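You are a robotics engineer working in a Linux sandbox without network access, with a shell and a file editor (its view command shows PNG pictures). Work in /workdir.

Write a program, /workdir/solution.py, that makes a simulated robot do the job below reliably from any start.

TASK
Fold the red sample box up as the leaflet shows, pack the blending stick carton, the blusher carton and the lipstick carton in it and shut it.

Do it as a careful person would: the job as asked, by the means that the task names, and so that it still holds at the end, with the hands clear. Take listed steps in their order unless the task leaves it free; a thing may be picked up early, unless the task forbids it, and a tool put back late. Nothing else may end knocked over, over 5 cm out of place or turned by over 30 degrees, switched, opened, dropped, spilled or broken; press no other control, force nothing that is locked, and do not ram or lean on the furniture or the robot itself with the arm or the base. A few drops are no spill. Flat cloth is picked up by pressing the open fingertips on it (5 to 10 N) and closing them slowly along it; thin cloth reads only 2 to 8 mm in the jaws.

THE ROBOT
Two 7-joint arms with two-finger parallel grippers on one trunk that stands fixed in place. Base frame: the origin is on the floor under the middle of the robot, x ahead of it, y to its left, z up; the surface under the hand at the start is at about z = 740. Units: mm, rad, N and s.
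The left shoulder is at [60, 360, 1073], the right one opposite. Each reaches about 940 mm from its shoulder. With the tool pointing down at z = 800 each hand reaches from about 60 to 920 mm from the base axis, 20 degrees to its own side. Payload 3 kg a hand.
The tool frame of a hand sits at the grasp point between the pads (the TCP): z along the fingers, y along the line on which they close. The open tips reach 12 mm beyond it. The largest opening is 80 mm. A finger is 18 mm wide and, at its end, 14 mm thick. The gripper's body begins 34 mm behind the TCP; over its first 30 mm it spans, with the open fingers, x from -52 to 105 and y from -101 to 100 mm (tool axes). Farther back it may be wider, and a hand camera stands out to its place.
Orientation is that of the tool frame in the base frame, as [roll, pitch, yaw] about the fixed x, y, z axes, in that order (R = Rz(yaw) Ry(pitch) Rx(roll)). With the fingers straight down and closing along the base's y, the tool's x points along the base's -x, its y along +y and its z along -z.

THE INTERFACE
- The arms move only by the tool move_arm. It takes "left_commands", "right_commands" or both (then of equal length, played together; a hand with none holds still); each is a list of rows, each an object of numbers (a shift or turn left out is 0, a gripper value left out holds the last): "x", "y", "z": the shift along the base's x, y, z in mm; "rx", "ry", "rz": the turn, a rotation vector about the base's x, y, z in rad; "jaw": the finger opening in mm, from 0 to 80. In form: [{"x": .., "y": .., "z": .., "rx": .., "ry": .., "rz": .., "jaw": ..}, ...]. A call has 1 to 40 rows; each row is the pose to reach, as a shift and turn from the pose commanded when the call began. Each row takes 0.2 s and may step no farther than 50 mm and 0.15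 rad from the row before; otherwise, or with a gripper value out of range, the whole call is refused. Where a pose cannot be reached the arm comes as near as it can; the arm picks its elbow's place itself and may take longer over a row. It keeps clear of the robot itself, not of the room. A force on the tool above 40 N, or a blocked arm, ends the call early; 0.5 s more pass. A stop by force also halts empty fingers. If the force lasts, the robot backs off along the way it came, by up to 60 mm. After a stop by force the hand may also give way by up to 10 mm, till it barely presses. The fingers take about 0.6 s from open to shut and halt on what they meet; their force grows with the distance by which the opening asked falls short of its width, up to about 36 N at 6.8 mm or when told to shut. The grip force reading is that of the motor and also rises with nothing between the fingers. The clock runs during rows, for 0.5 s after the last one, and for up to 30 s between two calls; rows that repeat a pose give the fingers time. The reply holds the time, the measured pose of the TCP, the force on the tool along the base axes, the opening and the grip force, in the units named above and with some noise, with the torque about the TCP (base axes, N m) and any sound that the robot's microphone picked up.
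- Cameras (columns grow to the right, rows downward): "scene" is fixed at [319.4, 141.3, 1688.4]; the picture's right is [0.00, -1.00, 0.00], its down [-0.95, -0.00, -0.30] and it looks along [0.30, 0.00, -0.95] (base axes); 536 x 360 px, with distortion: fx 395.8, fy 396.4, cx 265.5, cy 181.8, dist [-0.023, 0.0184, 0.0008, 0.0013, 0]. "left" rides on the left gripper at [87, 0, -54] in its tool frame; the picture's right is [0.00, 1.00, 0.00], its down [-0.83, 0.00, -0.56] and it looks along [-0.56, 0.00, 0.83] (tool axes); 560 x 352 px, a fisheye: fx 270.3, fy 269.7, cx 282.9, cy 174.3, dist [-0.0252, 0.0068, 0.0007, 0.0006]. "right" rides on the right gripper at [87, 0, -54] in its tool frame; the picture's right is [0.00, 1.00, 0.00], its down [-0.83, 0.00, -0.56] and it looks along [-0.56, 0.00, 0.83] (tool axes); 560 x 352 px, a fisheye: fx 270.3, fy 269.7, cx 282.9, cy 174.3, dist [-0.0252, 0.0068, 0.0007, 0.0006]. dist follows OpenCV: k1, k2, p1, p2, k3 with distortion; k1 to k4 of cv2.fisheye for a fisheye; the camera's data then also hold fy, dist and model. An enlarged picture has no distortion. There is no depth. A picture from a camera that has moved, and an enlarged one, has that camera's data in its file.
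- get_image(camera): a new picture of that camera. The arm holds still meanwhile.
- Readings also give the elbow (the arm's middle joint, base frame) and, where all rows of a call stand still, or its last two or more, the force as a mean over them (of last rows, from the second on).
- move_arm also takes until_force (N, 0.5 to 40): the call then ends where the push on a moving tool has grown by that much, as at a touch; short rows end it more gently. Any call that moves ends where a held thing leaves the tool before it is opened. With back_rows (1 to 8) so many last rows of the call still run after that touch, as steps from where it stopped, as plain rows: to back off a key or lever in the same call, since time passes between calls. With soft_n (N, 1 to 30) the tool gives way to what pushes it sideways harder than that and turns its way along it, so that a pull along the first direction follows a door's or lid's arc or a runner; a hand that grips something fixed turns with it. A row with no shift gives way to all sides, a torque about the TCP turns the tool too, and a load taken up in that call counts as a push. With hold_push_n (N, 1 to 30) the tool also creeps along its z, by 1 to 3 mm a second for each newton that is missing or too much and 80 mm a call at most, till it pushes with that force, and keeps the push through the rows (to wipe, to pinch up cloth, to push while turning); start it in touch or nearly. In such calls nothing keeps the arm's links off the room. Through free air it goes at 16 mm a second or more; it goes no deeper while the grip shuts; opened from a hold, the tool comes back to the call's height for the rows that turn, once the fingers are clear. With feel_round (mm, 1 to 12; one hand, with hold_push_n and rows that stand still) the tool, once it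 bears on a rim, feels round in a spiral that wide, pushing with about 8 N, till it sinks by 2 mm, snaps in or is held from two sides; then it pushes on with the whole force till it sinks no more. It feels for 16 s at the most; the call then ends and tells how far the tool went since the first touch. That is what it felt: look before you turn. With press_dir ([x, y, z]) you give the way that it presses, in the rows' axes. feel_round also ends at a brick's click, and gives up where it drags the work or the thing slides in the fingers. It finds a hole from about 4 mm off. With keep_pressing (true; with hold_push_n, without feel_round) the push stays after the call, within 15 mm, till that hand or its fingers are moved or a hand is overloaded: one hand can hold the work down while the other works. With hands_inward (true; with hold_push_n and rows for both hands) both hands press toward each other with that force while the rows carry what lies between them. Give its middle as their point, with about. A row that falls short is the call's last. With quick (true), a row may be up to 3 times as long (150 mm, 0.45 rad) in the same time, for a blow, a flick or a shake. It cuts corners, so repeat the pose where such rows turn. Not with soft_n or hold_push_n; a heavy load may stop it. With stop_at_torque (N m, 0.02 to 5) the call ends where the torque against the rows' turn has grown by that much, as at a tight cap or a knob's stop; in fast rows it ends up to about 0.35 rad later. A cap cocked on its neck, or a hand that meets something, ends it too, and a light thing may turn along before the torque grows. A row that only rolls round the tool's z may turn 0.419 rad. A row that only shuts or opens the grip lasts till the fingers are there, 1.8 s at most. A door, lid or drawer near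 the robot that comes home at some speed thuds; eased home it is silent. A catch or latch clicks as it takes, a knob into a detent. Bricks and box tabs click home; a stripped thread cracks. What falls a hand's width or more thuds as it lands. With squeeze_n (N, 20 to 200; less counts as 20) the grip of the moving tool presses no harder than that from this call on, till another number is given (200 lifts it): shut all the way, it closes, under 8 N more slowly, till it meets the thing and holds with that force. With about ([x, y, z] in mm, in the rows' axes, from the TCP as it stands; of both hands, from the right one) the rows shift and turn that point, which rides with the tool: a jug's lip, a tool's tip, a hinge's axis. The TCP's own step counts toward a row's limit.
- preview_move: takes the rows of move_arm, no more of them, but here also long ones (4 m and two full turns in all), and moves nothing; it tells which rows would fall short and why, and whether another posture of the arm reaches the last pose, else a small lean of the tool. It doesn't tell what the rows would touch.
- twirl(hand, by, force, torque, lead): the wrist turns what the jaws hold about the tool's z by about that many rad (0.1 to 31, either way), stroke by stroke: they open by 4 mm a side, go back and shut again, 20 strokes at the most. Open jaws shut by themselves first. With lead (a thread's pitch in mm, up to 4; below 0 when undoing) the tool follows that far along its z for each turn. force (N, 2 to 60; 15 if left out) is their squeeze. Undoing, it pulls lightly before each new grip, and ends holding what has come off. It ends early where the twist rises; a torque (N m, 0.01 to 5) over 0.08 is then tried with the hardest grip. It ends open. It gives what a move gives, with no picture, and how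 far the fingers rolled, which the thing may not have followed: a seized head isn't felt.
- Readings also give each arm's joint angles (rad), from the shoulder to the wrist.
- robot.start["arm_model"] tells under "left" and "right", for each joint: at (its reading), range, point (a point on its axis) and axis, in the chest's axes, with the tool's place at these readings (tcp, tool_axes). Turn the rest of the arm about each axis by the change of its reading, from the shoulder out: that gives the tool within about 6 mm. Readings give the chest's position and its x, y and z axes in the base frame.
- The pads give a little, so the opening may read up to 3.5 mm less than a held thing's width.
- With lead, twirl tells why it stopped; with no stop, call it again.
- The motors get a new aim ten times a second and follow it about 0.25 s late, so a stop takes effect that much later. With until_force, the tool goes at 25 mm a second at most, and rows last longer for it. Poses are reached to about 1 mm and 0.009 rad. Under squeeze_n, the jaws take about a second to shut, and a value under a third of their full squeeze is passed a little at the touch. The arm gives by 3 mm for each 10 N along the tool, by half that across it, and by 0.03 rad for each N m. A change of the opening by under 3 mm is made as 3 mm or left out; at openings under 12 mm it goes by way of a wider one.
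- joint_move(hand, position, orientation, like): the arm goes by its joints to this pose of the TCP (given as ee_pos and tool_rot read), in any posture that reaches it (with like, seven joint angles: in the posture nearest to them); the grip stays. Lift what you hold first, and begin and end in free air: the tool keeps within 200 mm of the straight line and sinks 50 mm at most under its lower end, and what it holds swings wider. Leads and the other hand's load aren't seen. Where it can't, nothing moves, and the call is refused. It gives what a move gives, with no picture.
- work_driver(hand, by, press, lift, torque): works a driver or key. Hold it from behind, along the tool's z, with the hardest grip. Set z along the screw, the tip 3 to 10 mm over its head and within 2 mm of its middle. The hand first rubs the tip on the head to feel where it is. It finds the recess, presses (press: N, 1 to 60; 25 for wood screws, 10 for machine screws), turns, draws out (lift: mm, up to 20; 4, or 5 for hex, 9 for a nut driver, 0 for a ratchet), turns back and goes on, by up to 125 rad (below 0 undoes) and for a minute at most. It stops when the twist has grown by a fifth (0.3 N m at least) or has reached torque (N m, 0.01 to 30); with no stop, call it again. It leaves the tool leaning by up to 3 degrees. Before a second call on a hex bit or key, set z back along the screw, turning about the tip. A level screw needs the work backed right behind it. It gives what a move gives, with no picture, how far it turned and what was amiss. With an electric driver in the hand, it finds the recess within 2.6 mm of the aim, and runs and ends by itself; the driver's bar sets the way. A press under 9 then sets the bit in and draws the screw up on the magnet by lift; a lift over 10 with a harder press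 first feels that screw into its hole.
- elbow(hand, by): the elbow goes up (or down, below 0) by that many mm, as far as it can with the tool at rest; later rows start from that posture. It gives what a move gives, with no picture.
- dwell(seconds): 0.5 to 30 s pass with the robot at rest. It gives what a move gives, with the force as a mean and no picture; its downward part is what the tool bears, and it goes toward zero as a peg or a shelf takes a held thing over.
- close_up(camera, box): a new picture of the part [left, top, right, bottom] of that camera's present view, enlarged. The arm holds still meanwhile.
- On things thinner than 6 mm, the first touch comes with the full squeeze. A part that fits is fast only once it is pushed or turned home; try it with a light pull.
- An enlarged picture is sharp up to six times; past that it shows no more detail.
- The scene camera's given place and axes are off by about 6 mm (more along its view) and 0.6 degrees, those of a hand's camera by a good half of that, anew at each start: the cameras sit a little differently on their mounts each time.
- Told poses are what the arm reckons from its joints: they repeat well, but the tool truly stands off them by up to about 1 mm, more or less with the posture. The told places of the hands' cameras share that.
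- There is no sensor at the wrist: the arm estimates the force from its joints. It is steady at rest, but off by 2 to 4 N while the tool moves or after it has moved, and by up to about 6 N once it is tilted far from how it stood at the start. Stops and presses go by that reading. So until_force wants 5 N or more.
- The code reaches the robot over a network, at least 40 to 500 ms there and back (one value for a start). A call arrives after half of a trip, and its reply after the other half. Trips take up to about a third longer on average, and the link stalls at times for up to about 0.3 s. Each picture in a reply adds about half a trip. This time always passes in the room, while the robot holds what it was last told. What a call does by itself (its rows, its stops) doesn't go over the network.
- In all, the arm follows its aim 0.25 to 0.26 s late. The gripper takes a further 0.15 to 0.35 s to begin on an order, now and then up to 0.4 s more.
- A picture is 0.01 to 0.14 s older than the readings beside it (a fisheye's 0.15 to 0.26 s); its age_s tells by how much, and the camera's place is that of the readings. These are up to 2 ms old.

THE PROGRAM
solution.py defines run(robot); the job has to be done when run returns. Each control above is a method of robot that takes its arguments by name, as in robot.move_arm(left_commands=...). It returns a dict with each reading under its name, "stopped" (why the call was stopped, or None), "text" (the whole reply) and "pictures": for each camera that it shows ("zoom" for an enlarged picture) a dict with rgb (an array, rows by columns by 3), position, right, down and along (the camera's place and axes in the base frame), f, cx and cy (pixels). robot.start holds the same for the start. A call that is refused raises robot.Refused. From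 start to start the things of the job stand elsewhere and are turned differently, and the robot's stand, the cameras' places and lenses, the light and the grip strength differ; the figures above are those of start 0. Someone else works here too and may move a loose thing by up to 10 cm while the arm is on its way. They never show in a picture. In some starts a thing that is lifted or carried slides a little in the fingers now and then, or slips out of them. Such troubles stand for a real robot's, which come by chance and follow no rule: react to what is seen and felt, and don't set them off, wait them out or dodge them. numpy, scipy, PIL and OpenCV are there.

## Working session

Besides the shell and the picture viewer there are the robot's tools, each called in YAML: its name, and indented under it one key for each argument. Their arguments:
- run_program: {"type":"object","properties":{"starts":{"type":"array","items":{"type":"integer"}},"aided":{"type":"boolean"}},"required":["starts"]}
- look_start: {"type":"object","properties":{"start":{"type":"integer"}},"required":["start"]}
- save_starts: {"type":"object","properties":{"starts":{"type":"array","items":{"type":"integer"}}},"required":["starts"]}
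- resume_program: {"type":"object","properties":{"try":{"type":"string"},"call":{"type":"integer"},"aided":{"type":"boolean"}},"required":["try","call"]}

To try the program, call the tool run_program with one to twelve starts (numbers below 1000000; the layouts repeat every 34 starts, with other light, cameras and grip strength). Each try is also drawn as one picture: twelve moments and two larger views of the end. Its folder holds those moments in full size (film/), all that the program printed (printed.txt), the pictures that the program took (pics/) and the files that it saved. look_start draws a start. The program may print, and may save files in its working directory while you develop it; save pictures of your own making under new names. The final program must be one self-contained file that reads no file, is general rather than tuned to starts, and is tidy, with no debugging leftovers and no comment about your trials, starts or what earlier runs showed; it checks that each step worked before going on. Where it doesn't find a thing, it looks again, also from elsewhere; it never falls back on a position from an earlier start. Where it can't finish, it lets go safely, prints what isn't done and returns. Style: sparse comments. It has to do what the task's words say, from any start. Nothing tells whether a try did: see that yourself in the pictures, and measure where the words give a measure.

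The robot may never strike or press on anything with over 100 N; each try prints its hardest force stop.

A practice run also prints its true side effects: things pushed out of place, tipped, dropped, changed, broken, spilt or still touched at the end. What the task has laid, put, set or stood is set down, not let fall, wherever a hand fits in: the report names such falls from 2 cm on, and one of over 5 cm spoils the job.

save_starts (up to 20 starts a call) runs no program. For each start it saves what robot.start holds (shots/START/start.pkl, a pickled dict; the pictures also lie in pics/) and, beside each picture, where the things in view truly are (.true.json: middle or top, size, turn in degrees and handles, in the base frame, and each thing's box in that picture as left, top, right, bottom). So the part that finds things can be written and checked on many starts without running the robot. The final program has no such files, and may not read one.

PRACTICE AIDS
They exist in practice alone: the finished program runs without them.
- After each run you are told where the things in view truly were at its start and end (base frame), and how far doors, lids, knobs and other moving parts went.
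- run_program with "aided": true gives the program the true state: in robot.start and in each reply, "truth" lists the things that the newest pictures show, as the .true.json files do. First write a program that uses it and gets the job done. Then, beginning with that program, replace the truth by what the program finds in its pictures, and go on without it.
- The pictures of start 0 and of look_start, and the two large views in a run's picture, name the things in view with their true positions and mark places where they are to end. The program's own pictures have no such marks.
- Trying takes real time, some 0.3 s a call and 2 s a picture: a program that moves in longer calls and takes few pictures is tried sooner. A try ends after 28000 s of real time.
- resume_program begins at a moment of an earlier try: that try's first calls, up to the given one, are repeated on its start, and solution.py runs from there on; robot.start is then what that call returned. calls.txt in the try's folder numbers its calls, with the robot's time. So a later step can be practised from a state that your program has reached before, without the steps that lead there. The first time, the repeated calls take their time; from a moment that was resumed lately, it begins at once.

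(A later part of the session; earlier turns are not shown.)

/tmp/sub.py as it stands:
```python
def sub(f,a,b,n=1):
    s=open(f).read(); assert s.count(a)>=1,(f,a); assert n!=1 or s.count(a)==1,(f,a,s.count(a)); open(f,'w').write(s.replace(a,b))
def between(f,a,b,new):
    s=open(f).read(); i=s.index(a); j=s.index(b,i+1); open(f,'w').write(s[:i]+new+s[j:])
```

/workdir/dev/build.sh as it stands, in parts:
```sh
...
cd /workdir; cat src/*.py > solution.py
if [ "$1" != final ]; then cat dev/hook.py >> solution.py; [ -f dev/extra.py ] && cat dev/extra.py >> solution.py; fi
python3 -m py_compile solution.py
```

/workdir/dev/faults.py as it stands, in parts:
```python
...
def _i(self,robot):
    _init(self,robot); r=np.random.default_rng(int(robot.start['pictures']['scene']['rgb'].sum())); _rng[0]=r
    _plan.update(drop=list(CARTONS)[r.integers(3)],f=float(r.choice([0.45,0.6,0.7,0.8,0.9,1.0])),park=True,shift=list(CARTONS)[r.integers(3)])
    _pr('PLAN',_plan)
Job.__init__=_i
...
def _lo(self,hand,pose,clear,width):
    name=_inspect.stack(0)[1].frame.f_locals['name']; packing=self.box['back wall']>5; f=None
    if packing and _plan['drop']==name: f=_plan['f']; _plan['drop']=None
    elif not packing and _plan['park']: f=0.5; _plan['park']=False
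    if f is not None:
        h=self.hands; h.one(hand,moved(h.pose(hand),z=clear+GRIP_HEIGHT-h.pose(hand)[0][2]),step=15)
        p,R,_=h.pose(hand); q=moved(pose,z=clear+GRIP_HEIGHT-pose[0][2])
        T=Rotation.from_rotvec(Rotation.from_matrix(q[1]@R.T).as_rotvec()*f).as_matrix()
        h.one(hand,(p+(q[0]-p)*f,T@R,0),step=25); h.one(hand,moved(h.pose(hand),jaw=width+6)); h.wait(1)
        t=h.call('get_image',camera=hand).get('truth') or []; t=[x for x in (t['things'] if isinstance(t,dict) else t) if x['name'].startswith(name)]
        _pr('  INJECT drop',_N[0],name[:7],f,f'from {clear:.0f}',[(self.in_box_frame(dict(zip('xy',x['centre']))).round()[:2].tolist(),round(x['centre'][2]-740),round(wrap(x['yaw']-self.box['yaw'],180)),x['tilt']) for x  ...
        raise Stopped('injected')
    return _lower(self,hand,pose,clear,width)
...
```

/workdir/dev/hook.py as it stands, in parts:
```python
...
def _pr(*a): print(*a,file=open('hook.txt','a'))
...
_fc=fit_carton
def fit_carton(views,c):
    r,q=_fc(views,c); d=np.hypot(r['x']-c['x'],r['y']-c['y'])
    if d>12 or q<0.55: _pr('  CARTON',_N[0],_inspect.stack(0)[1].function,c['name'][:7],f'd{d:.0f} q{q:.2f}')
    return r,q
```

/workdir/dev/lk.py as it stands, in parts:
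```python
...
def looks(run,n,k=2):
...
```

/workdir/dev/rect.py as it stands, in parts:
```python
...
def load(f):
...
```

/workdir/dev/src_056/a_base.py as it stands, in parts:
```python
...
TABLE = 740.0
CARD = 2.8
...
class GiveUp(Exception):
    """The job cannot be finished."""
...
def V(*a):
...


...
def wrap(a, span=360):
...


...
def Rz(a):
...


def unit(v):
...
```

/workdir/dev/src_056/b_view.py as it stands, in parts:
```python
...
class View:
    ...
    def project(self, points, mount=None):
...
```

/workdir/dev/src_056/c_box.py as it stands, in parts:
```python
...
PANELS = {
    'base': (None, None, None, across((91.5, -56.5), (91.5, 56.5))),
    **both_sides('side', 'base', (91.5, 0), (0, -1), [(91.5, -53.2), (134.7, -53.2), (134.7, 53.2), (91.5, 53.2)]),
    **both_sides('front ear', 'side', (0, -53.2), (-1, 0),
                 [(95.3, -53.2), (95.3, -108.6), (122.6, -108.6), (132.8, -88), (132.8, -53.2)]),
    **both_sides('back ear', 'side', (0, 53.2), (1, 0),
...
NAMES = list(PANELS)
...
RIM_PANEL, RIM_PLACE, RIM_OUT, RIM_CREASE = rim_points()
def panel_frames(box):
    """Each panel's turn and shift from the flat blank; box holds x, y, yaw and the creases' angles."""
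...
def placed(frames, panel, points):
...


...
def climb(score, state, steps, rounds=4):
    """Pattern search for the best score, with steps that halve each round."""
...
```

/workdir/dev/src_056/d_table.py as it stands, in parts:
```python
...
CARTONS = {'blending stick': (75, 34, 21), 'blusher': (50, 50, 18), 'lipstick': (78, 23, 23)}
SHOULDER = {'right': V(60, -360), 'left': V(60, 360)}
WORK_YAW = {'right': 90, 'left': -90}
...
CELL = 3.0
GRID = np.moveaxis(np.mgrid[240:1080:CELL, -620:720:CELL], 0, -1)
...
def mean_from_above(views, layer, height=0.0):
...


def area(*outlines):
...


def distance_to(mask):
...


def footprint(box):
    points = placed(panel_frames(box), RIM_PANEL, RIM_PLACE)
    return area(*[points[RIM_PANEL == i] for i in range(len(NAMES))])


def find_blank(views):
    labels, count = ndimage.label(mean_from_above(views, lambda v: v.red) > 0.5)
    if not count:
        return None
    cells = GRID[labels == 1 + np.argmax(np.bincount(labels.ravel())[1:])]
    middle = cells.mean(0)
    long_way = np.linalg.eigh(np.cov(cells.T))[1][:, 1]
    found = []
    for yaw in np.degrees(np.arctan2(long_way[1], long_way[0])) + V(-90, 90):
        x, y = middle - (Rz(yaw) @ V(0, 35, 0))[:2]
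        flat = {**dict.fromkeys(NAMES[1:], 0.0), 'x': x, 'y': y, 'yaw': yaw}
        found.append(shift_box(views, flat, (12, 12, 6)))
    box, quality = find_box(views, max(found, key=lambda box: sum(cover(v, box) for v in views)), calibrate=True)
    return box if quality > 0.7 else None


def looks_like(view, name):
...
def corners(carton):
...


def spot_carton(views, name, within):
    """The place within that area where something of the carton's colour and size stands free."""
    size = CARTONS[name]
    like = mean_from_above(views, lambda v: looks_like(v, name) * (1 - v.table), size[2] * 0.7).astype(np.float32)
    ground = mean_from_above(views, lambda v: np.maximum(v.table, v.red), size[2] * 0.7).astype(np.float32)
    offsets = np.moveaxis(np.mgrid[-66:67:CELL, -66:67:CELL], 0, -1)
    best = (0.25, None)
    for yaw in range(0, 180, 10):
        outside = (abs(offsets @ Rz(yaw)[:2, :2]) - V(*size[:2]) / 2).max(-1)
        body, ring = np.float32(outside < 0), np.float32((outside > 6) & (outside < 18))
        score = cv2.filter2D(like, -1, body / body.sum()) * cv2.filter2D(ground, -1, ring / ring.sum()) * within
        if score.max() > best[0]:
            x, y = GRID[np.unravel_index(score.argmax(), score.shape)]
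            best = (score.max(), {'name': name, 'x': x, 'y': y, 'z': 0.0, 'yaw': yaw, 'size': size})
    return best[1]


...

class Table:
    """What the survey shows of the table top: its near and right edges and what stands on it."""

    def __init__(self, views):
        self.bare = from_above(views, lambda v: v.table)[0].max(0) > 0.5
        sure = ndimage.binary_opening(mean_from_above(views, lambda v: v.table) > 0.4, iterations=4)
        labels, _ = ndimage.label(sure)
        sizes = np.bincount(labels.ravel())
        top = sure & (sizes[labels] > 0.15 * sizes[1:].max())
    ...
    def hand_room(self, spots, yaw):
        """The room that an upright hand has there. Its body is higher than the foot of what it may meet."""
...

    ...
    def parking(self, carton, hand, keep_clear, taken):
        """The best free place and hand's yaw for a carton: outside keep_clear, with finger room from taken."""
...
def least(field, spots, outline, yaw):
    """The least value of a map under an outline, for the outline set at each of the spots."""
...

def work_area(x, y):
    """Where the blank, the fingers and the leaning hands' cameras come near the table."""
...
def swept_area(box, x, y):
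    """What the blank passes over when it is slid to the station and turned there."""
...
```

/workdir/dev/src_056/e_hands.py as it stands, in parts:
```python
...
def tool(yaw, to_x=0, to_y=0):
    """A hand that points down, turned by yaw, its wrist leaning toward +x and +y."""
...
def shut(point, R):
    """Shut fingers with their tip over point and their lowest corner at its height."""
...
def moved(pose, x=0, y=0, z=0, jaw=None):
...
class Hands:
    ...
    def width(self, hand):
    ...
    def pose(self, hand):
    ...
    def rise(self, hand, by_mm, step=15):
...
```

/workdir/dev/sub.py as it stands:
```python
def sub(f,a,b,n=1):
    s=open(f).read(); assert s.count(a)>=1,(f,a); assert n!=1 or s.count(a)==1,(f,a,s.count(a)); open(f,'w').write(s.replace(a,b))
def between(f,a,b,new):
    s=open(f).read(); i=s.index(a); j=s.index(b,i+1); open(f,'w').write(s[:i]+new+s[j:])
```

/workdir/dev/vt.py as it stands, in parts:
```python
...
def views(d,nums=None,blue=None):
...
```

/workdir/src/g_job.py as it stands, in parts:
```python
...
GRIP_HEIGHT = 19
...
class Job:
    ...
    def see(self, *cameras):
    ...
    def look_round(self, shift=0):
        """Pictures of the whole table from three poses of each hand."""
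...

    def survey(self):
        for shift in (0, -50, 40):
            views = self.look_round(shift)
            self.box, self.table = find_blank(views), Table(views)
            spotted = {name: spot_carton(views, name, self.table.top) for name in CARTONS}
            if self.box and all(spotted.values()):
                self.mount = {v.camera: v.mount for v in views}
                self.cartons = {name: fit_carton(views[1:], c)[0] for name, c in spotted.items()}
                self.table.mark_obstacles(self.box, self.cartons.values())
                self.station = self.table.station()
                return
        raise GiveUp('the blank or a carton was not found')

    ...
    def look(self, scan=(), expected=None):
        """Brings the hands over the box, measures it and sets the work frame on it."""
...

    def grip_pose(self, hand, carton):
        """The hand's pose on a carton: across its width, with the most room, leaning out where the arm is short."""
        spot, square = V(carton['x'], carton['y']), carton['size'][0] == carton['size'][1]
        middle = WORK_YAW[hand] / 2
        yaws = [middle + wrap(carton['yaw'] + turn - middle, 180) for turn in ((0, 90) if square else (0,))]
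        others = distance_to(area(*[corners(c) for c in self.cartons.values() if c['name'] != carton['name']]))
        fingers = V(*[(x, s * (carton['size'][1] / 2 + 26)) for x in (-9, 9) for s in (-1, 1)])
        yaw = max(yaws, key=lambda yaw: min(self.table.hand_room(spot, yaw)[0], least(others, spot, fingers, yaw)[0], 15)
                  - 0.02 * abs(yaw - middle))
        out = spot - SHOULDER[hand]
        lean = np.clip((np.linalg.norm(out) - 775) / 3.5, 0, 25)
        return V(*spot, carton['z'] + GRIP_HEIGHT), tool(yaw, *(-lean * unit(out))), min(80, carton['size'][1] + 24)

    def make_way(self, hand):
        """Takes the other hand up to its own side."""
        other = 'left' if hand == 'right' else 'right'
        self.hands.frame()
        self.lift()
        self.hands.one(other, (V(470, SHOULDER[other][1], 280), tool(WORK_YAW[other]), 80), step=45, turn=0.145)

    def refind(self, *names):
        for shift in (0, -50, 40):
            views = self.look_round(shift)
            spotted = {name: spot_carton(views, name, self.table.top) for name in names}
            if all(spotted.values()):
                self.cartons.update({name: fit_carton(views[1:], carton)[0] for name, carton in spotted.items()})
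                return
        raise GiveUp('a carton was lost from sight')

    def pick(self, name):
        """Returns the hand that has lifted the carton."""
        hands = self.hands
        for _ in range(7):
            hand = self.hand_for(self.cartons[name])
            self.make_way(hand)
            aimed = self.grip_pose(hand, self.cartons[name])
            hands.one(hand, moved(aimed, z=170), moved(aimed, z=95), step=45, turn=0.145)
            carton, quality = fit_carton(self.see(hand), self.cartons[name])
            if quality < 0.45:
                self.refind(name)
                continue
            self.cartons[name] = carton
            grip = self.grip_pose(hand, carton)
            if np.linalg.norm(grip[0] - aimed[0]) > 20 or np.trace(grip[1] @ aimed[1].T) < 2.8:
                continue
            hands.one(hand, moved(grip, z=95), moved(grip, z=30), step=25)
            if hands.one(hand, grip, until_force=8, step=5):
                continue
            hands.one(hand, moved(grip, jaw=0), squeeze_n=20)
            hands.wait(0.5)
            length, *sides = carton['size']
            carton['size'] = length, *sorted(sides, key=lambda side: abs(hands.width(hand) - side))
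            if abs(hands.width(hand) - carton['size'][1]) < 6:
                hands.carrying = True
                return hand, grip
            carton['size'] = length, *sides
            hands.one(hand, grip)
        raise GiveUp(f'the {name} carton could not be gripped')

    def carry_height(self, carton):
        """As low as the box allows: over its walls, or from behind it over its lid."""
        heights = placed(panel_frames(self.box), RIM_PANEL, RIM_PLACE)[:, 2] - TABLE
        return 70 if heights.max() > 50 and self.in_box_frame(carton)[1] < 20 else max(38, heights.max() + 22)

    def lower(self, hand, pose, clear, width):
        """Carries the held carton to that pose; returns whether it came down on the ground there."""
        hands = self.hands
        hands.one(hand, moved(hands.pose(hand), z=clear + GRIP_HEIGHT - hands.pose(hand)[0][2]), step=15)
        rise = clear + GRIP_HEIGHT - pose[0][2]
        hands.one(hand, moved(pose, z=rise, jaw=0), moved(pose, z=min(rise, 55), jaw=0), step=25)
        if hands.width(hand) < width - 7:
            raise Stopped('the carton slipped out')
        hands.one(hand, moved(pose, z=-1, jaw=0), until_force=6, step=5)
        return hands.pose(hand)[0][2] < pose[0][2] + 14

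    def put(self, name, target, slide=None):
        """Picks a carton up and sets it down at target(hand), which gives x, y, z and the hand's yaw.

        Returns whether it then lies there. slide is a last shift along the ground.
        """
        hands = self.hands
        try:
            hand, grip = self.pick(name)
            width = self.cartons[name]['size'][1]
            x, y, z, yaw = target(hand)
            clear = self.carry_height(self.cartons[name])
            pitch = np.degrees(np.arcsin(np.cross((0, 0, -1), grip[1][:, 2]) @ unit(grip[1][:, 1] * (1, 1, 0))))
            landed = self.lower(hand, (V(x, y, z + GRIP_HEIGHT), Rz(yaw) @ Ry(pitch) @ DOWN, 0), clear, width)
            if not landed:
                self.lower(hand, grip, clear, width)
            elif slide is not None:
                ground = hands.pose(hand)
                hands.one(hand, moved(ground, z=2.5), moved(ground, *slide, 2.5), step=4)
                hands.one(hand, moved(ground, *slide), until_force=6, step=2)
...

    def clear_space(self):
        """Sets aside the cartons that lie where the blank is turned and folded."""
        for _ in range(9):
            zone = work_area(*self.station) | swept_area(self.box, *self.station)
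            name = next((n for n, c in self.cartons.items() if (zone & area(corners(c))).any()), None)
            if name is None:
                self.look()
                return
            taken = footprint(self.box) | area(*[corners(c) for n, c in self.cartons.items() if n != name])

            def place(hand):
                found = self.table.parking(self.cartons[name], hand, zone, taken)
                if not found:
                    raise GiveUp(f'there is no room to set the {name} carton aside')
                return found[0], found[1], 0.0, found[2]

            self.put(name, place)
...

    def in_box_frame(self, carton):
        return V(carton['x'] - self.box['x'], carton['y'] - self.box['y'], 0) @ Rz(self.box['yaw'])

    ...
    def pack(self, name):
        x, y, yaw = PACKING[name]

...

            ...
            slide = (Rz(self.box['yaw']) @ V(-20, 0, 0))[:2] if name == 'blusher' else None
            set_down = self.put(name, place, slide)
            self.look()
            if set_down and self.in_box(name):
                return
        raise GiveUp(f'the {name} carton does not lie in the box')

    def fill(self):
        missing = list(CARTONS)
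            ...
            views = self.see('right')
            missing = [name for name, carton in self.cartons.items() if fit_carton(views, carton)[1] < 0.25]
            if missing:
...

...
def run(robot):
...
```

View /workdir/pics/m.png

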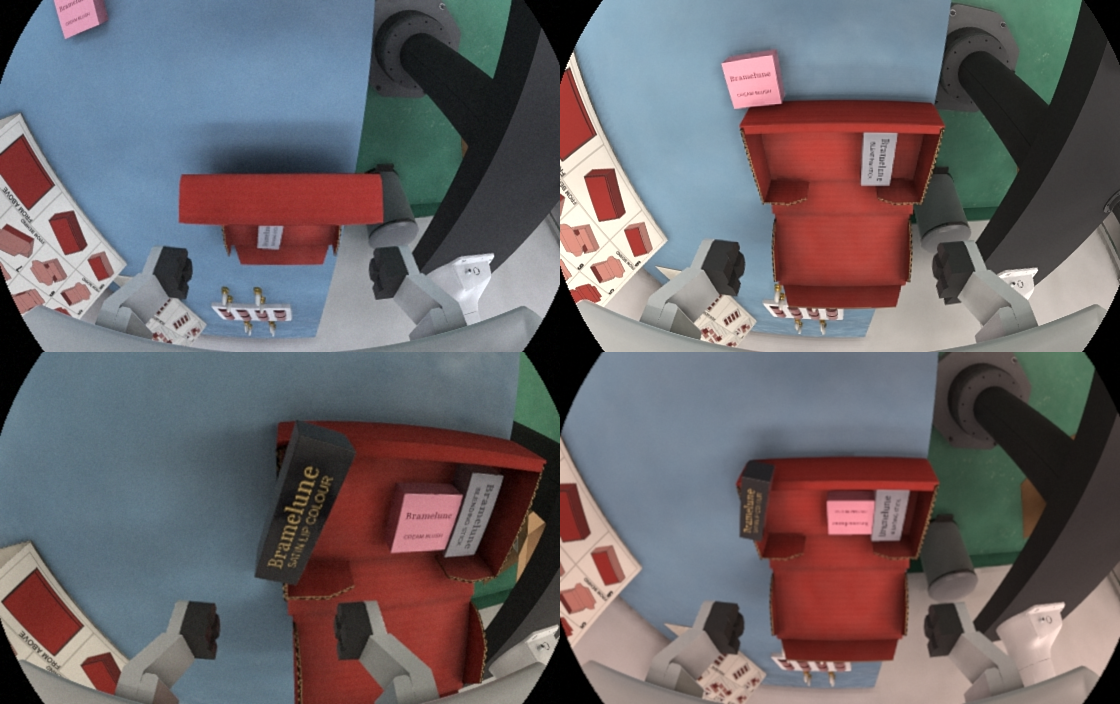

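```bash
cd /workdir; cat > /tmp/t.py <<'EOF'
exec(open('/workdir/dev/lk.py').read())
W=[]; rooms={}
for d in sorted(glob.glob('/workdir/runs/05[3-7]_start*')):
    if not os.path.exists(d+'/log.jsonl'): continue
    R=[json.loads(l) for l in open(d+'/log.jsonl')]; T={}
    for a,r in zip(R,R[1:]):
        if r['control']=='dwell' and r['tag'].startswith('pick') and a['tag'].startswith('pick') and max(r['left_grasp_force'],r['right_grasp_force'])>8:
            h=min(('left','right'),key=lambda h:r[h+'_ee_pos'][2])
            if r[h+'_ee_pos'][2]<775: W.append(r[h+'_gripper_width'])
    for r in R[:17]:
        t=r['truth'] or []
        for x in (t['things'] if isinstance(t,dict) else t):
            if x['name'].endswith('carton'): T[x['name'][:-7]]=dict(name=x['name'][:-7],x=x['centre'][0],y=x['centre'][1],z=0,yaw=x['yaw'],size=CARTONS[x['name'][:-7]])
    if len(T)==3:
        o=[]
        for n,c in T.items():
            D=distance_to(area(*[corners(k) for m,k in T.items() if m!=n])); F=V(*[(x,s*(c['size'][1]/2+y)) for x in (-9,9) for s in (-1,1) for y in (3,14,26)])
            o.append(max(least(D,V(c['x'],c['y']),F,c['yaw']+t)[0] for t in ((0,90) if n=='blusher' else (0,))))
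        rooms[int(d.split('start')[1])%34]=round(min(o))
W=np.array(W)
for w in (23,34,50): k=W[abs(W-w)<5]; print(w,len(k),np.sort(k)[[0,1,len(k)//2,-3,-2,-1]])
print(len(rooms),sorted(rooms.values()))
EOF
python3 /tmp/t.py
```

```text
23 69 [22.4 22.4 22.6 22.8 25.4 25.6]
34 78 [32.9 33.  33.1 33.3 33.3 33.3]
50 84 [49.2 49.3 49.4 49.6 49.6 49.7]
26 [10, 35, 43, 48, 56, 58, 63, 64, 65, 67, 68, 72, 78, 78, 79, 80, 94, 100, 104, 119, 121, 134, 135, 155, 206, 229]
```

```bash
cd /workdir; cat > /tmp/e.py <<'EOF'
exec(open('dev/sub.py').read())
g,d='src/g_job.py','src/d_table.py'
between(d,"def footprint(box):","def find_blank",'''def panels_above(box, height):
    """The outline of each panel's part that is higher than that."""
    points = placed(panel_frames(box), RIM_PANEL, RIM_PLACE)
    parts = [points[(RIM_PANEL == i) & (points[:, 2] > TABLE + height)] for i in range(len(NAMES))]
    return [part for part in parts if len(part)]


def footprint(box):
    return area(*panels_above(box, -np.inf))


''')
between(d,"def spot_carton","class Table",'''def finger_marks(carton):
    """Where the fingers pass on either side of a carton, in its own axes."""
    return V(*[(x, s * (carton['size'][1] / 2 + y)) for x in (-9, 9) for s in (-1, 1) for y in (3, 14, 26)])


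def spot_carton(views, name, within, z):
    """The place within that area where something of the carton's colour and size stands free at height z."""
    size = CARTONS[name]
    like = mean_from_above(views, lambda v: looks_like(v, name) * (1 - v.table), z + size[2] * 0.7).astype(np.float32)
    ground = mean_from_above(views, lambda v: np.maximum(v.table, v.red), z + size[2] * 0.7).astype(np.float32)
    offsets = np.moveaxis(np.mgrid[-66:67:CELL, -66:67:CELL], 0, -1)
    best = (0.15, None)
    for yaw in range(0, 180, 10):
        outside = (abs(offsets @ Rz(yaw)[:2, :2]) - V(*size[:2]) / 2).max(-1)
        body, ring = np.float32(outside < 0), np.float32((outside > 6) & (outside < 18))
        score = cv2.filter2D(like, -1, body / body.sum()) * cv2.filter2D(ground, -1, ring / ring.sum()) * within
        if score.max() > best[0]:
            x, y = GRID[np.unravel_index(score.argmax(), score.shape)]
            best = (score.max(), {'name': name, 'x': x, 'y': y, 'z': z, 'yaw': yaw, 'size': size})
    return best[1]


def silhouette(view, *bodies):
    mask = np.zeros(view.valid.shape, np.uint8)
    for points in bodies:
        cv2.fillConvexPoly(mask, cv2.convexHull(np.int32(np.clip(view.project(points), -2000, 2000) * 16)), 1, shift=4)
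    return mask > 0


def fit_carton(views, carton, box):
    """Fits the carton's outline where the box cannot hide it; also tells how well it then fits the pictures."""
    votes, open_to_view = [], []
    for v in views:
        floor = v.like((-0.15, -0.27), (0.2, 0.15))
        ground = np.maximum(np.maximum(v.table, np.clip(v.red * 2 - 1, 0, 1)), floor)
        like = looks_like(v, carton['name'])
        open_to_view.append(v.valid * ~silhouette(v, *panels_above(box, carton['z'] + carton['size'][2])))
        votes.append(np.clip(like + 0.5 * (1 - ground) - ground * (1 - like), -1, 1) * open_to_view[-1])

    def total(layers, state):
        return sum(layer[silhouette(v, corners(state))].sum() for v, layer in zip(views, layers))

    carton, best = climb(lambda state: total(votes, state), carton, {'x': 6, 'y': 6, 'yaw': 8}, 5)
    return carton, best / max(1, total(open_to_view, carton), 0.5 * total([v.valid for v in views], carton))


def find_carton(views, name, box, within):
    """Searches the table and the tops of the box's walls."""
    spots = [spot_carton(views, name, within, 0.0)]
    if panels_above(box, 40):
        spots += [spot_carton(views, name, distance_to(footprint(box)) < 10, z) for z in (CARD, 45.0)]
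    close = [v for v in views if v.camera != 'scene']
    carton, quality = max((fit_carton(close, c, box) for c in spots if c), key=lambda fit: fit[1], default=(None, 0))
    return carton if quality > 0.2 else None


''')
sub(g,"""            spotted = {name: spot_carton(views, name, self.table.top) for name in CARTONS}
            if self.box and all(spotted.values()):
                self.mount = {v.camera: v.mount for v in views}
                self.cartons = {name: fit_carton(views[1:], c)[0] for name, c in spotted.items()}
""","""            if self.box and self.find_cartons(views, CARTONS):
                self.mount = {v.camera: v.mount for v in views}
""")
sub(g,"""    def survey(self):""","""    def find_cartons(self, views, names):
        found = {name: find_carton(views, name, self.box, self.table.top) for name in names}
        self.cartons.update({name: carton for name, carton in found.items() if carton})
        return all(found.values())

    def refind(self, *names):
        if not any(self.find_cartons(self.look_round(shift), names) for shift in (0, -50, 40)):
            raise GiveUp('a carton was lost from sight')

    def survey(self):""")
between(g,"    def grip_pose(self","    def make_way",'''    def room_round(self, carton):
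        """A map of the distance from whatever stands higher than this carton's foot."""
        others = [corners(c) for c in self.cartons.values() if c['name'] != carton['name'] and c['z'] > carton['z'] - 10]
        return distance_to(area(*others, *panels_above(self.box, carton['z'] + 15)))

    def grip_pose(self, hand, carton):
        """The hand's pose on a carton: across its width, with the most room, leaning out where the arm is short."""
        spot, square = V(carton['x'], carton['y']), carton['size'][0] == carton['size'][1]
        middle, room = WORK_YAW[hand] / 2, self.room_round(carton)
        yaws = [middle + wrap(carton['yaw'] + turn - middle, 180) for turn in ((0, 90) if square else (0,))]
        gap = {yaw: least(room, spot, finger_marks(carton), yaw)[0] for yaw in yaws}
        yaw = max(yaws, key=lambda yaw: min(self.table.hand_room(spot, yaw)[0], gap[yaw], 15) - 0.02 * abs(yaw - middle))
        out = spot - SHOULDER[hand]
        lean = np.clip((np.linalg.norm(out) - 775) / 3.5, 0, 25)
        jaw = min(80, carton['size'][1] + np.clip(2 * gap[yaw], 8, 24))
        return V(*spot, carton['z'] + GRIP_HEIGHT), tool(yaw, *(-lean * unit(out))), jaw

    def drag_clear(self, hand, carton, grip):
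        """Where the fingers have no room, slides the carton under a fingertip to where they have. Returns whether it did."""
        hands, spot, room = self.hands, grip[0][:2], self.room_round(carton)
        shifts = np.mgrid[-33:34:3, -33:34:3].reshape(2, -1).T
        outline = np.vstack([finger_marks(carton), corners({**carton, 'x': 0, 'y': 0, 'yaw': 0})[:, :2]])
        yaw = np.degrees(np.arctan2(-grip[1][0, 1], grip[1][1, 1]))
        gaps = least(room, spot + shifts, outline, yaw)
        if least(room, spot, finger_marks(carton), yaw)[0] > 2 or gaps.max() < 3:
            return False
        shift = shifts[np.argmax(np.minimum(gaps, 9) - 0.05 * np.linalg.norm(shifts, axis=1))]
        top = shut((*spot, carton['z'] + carton['size'][2]), grip[1])
        hands.one(hand, moved(top, z=70), moved(top, z=30), step=25)
        hands.one(hand, moved(top, z=-2), until_force=5, step=3)
        hands.one(hand, moved(hands.pose(hand), z=-1), moved(hands.pose(hand), *shift, -1), step=3)
        hands.rise(hand, 70)
        self.cartons[carton['name']] = {**carton, 'x': spot[0] + shift[0], 'y': spot[1] + shift[1]}
        return True

''')
between(g,"    def refind(self, *names):\n        for shift","    def pick(","")
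sub(g,"fit_carton(self.see(hand), self.cartons[name])","fit_carton(self.see(hand), self.cartons[name], self.box)",2)
sub(g,"fit_carton(views, carton)[1] < 0.25","fit_carton(views, carton, self.box)[1] < 0.25")
sub(g,"""            hands.one(hand, moved(grip, z=95), moved(grip, z=30), step=25)
""","""            if self.drag_clear(hand, carton, grip):
                continue
            hands.one(hand, moved(grip, z=95), moved(grip, z=50), step=25)
""")
sub(g,"if abs(hands.width(hand) - carton['size'][1]) < 6:","if -6 < hands.width(hand) - carton['size'][1] < 1.5:")
between(g,"    def carry_height","    def lower(",'''    def carry_height(self, *ends):
        """As low as the box allows: over its walls, or from behind it over its lid."""
        top = placed(panel_frames(self.box), RIM_PANEL, RIM_PLACE)[:, 2].max() - TABLE
        return 70 if top > 50 and all(self.in_box_frame(end)[1] < 20 for end in ends) else max(38, top + 22)

''')
sub(g,"self.carry_height(self.cartons[name])","self.carry_height(self.cartons[name], {'x': x, 'y': y})")
between(g,"    def clear_space(self)","    def in_box_frame",'''    def set_aside(self, name, zone):
        taken = footprint(self.box) | area(*[corners(c) for n, c in self.cartons.items() if n != name])

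        def place(hand):
            found = self.table.parking(self.cartons[name], hand, zone, taken)
            if not found:
                raise GiveUp(f'there is no room to set the {name} carton aside')
            return found[0], found[1], 0.0, found[2]

        self.put(name, place)

    def clear_space(self):
        """Sets aside the cartons that lie where the blank is turned and folded."""
        for _ in range(9):
            zone = work_area(*self.station) | swept_area(self.box, *self.station)
            name = next((n for n, c in self.cartons.items() if (zone & area(corners(c))).any()), None)
            if name is None:
                self.look()
                return
            self.set_aside(name, zone)
        raise GiveUp('the cartons could not be set aside')

''')
sub(g,"""            set_down = self.put(name, place, slide)
            self.look()
""","""            set_down = self.put(name, place, slide)
            zone = distance_to(footprint(self.box)) < 40
            if not set_down and (zone & area(corners(self.cartons[name]))).any():
                # It may have moved or tipped the box, which is measured anew once the carton is off it.
                self.set_aside(name, zone)
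            self.look()
""")
h='dev/hook.py'
sub(h,"def fit_carton(views,c):\n    r,q=_fc(views,c);","def fit_carton(views,c,b):\n    r,q=_fc(views,c,b);")
sub(h,"    if d>12 or q<0.55:","    if (d>12 or q<0.55) and _inspect.stack(0)[1].function!='<genexpr>':")
open(h,'a').write('''
_dc=Job.drag_clear
def _d(self,hand,c,grip):
    r=_dc(self,hand,c,grip)
    if r: _pr('  DRAG',_N[0],c['name'][:7],self.in_box_frame(c)[:2].round(),self.in_box_frame(self.cartons[c['name']])[:2].round())
    return r
Job.drag_clear=_d
''')
EOF
python3 /tmp/e.py; rm dev/extra.py; dev/build.sh final; cat > /tmp/t.py <<'EOF'
exec(open('/workdir/dev/lk.py').read())
from multiprocessing import Pool
def rounds(run):
    R=[json.loads(l) for l in open(f'/workdir/runs/{run}/log.jsonl')]; G=[r['n'] for r in R if r['control']=='get_image' and r['tag'].startswith('look_round')]
    return G[6::7]
def one(run):
    out=[]
    for n in rounds(run)[:3]:
        vs,st,prev,T=looks(run,n,7)
        if prev: box=prev['box']
        else: box=find_blank(vs)
        top=Table(vs).top if not prev else pickle.load(open(f'/workdir/runs/{run}/table.pkl','rb'))['top']
        o=''
        for name in CARTONS:
            t=T.get(name+' carton'); c=find_carton(vs,name,box,top)
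            if c is None: o+=f' {name[:5]}:NONE'; continue
            q=fit_carton(vs[1:],c,box)[1]; e=np.hypot(c['x']-t['centre'][0],c['y']-t['centre'][1]) if t else 0
            if q<0.6 or e>5 or c['z']>3: o+=f" {name[:5]}:q{q:.2f} e{e:.0f} z{c['z']:.0f}"+(f"/{t['foot_top_z'][0]-740:.0f}" if t else '')
        if o: out.append(f'{run[:3]}_{run[9:]}@{n}'+o)
    return out
runs=[os.path.basename(d) for d in sorted(glob.glob('/workdir/runs/05[3-7]_start*')) if os.path.exists(d+'/table.pkl')]
with Pool(4) as p:
    for o in p.map(one,runs):
        for l in o: print(l)
print(len(runs))
EOF
nproc; time timeout 560 python3 /tmp/t.py
```

```text
2
053_23@19 lipst:q0.57 e4 z0/0
057_103@579 blend:q0.85 e5 z0/3
057_104@626 lipst:q0.81 e223 z3/0
057_105@585 lipst:q0.88 e375 z3/0
057_106@665 lipst:q0.80 e290 z3/0
057_107@687 lipst:q0.76 e1 z45/44
057_108@636 lipst:q0.79 e348 z3/0
057_109@660 lipst:q0.72 e2 z45/44
47
real	1m52.920s
user	3m35.491s
sys	0m3.136s
```

```bash
cd /workdir; cat > /tmp/t2.py <<'EOF'
exec(open('/workdir/dev/lk.py').read())
ims=[]
for run,n in (('057_start104',626),('057_start105',585),('057_start106',665),('057_start108',636)):
    vs,st,prev,T=looks(run,n,7); box=prev['box']; top=pickle.load(open(f'/workdir/runs/{run}/table.pkl','rb'))['top']
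    loc=lambda c:(V(c['x']-box['x'],c['y']-box['y'],0)@Rz(box['yaw']))[:2].round().tolist()
    o=run
    for z,w in ((0,top),(2.8,distance_to(footprint(box))<10),(45,distance_to(footprint(box))<10)):
        s=spot_carton(vs,'lipstick',w,z)
        if s: c,q=fit_carton(vs[1:],s,box); o+=f' | z{z} {loc(s)}->{loc(c)} q{q:.2f}'
        if s and z==2.8:
            v=vs[3]; im=v.rgb.astype(np.uint8).copy(); m=silhouette(v,corners(c)); im[m^ndimage.binary_erosion(m)]=(0,255,0); ims.append(im)
    print(o,'true',loc(dict(zip('xy',T['lipstick carton']['centre']))))
Image.fromarray(np.vstack([np.hstack(ims[:2]),np.hstack(ims[2:4])])).save('/workdir/pics/m.png')
EOF
python3 /tmp/t2.py
```

```text
057_start104 | z0 [133.0, -57.0]->[133.0, -57.0] q0.72 | z2.8 [-5.0, 126.0]->[13.0, 131.0] q0.81 | z45 [102.0, -46.0]->[108.0, -62.0] q-0.00 true [134.0, -56.0]
057_start105 | z0 [81.0, -241.0]->[81.0, -240.0] q0.68 | z2.8 [-1.0, 121.0]->[12.0, 127.0] q0.88 | z45 [8.0, 148.0]->[15.0, 159.0] q0.80 true [81.0, -241.0]
057_start106 | z0 [211.0, -73.0]->[213.0, -75.0] q0.58 | z2.8 [8.0, 128.0]->[10.0, 133.0] q0.80 | z45 [8.0, 158.0]->[10.0, 158.0] q0.52 true [212.0, -75.0]
057_start108 | z0 [114.0, -202.0]->[116.0, -203.0] q0.75 | z2.8 [9.0, 123.0]->[16.0, 131.0] q0.78 | z45 [18.0, 157.0]->[11.0, 156.0] q0.58 true [116.0, -203.0]
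```

View /workdir/pics/m.png

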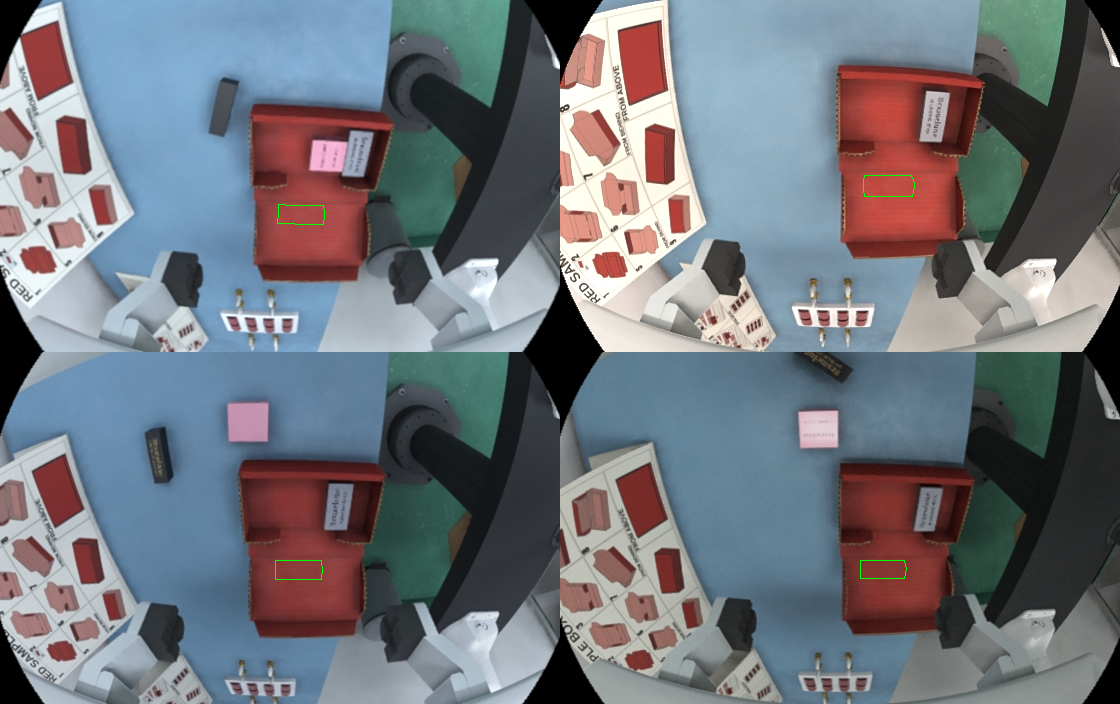

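```bash
cd /workdir; cat > /tmp/e.py <<'EOF'
exec(open('dev/sub.py').read())
d='src/d_table.py'
sub(d,'''    """Searches the table and the tops of the box's walls."""''','''    """Searches the table and, once the box has walls, its floor and their tops."""''')
sub(d,"""        spots += [spot_carton(views, name, distance_to(footprint(box)) < 10, z) for z in (CARD, 45.0)]
""","""        tray = distance_to(area(V(*PANELS['base'][3]) @ Rz(box['yaw'])[:2, :2].T + (box['x'], box['y']))) < 10
        spots += [spot_carton(views, name, tray, z) for z in (CARD, 45.0)]
""")
EOF
python3 /tmp/e.py; sed -i 's/05\[3-7\]_start/057_start/; s/Pool(4)/Pool(2)/' /tmp/t.py; python3 /tmp/t.py
cat > /tmp/t2.py <<'EOF'
exec(open('/workdir/dev/lk.py').read())
import collections; Q=collections.defaultdict(list)
for d in sorted(glob.glob('/workdir/runs/056_start*')):
    run=os.path.basename(d); L=[l for l in open(d+'/hook.txt')]
    n=int([l for l in L if ' pack ' in l][-1].split()[0]); vs,st,_,T=looks(run,n)
    for name,c in st['cartons'].items():
        r,q=fit_carton(vs[:1],c,st['box']); Q['fill '+name].append(q)
    for l in [l for l in L if ' put ' in l][-3:]:
        n=int(l.split()[0]); vs,st,_,T=looks(run,n,1); name=[k for k in CARTONS if k.startswith(l.split()[2])][0]
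        r,q=fit_carton(vs,st['cartons'][name],st['box']); Q['put '+name].append(q); t=T[name+' carton']['centre']; Q['err '+name].append(np.hypot(r['x']-t[0],r['y']-t[1]))
        other=[k for k in CARTONS if k!=name]
        if name=='blending stick':
            for k,(x,y) in (('blusher',(-13,10)),('lipstick',(46,3))):
                p=V(st['box']['x'],st['box']['y'],0)+Rz(st['box']['yaw'])@V(x,y,0); v2=looks(run,n+5)[0][:1]
                Q['absent '+k].append(fit_carton(v2,dict(name=k,x=p[0],y=p[1],z=CARD,yaw=90,size=CARTONS[k]),st['box'])[1])
for k,v in Q.items(): print(k,np.round([min(v),np.median(v),max(v)],2))
EOF
python3 /tmp/t2.py
```

```text
057_103@579 blend:q0.85 e5 z0/3
057_106@665 lipst:q0.58 e1 z0/0
057_107@687 lipst:q0.76 e1 z45/44
057_109@660 lipst:q0.72 e2 z45/44
10
fill blending stick [0.82 0.88 0.9 ]
fill blusher [0.71 0.86 0.93]
fill lipstick [0.67 0.75 0.78]
put blending stick [0.88 0.9  0.95]
err blending stick [1.21 2.72 6.26]
absent blusher [0.19 0.22 0.24]
absent lipstick [-1.   -1.   -0.64]
put blusher [0.9  0.92 0.93]
err blusher [0.3  1.22 2.06]
put lipstick [0.77 0.79 0.82]
err lipstick [0.84 7.27 8.31]
```

```bash
cd /workdir; cat > /tmp/e.py <<'EOF'
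exec(open('dev/sub.py').read())
sub('src/d_table.py',"quality > 0.2 else","quality > 0.3 else")
sub('src/g_job.py',"self.box)[1] < 0.25","self.box)[1] < 0.45")
f='dev/faults.py'
between(f,"    _plan.update(","    _pr('PLAN'","    _plan.update(drop={n:float(r.uniform(0,130)) for n in r.permutation(list(CARTONS))[:2].tolist()},shift=None)\n")
between(f,"    if packing and _plan","    if f is not None","""    if packing and name in _plan['drop'] and _inspect.stack(0)[2].function=='pack':
        f=max(0.1,1-_plan['drop'].pop(name)/np.linalg.norm((pose[0]-self.hands.pose(hand)[0])[:2]))
""")
sub(f,"name[:7],f,f'from","name[:7],f'from")
EOF
python3 /tmp/e.py; cp dev/faults.py dev/extra.py; dev/build.sh
```

```text
(no output)
```

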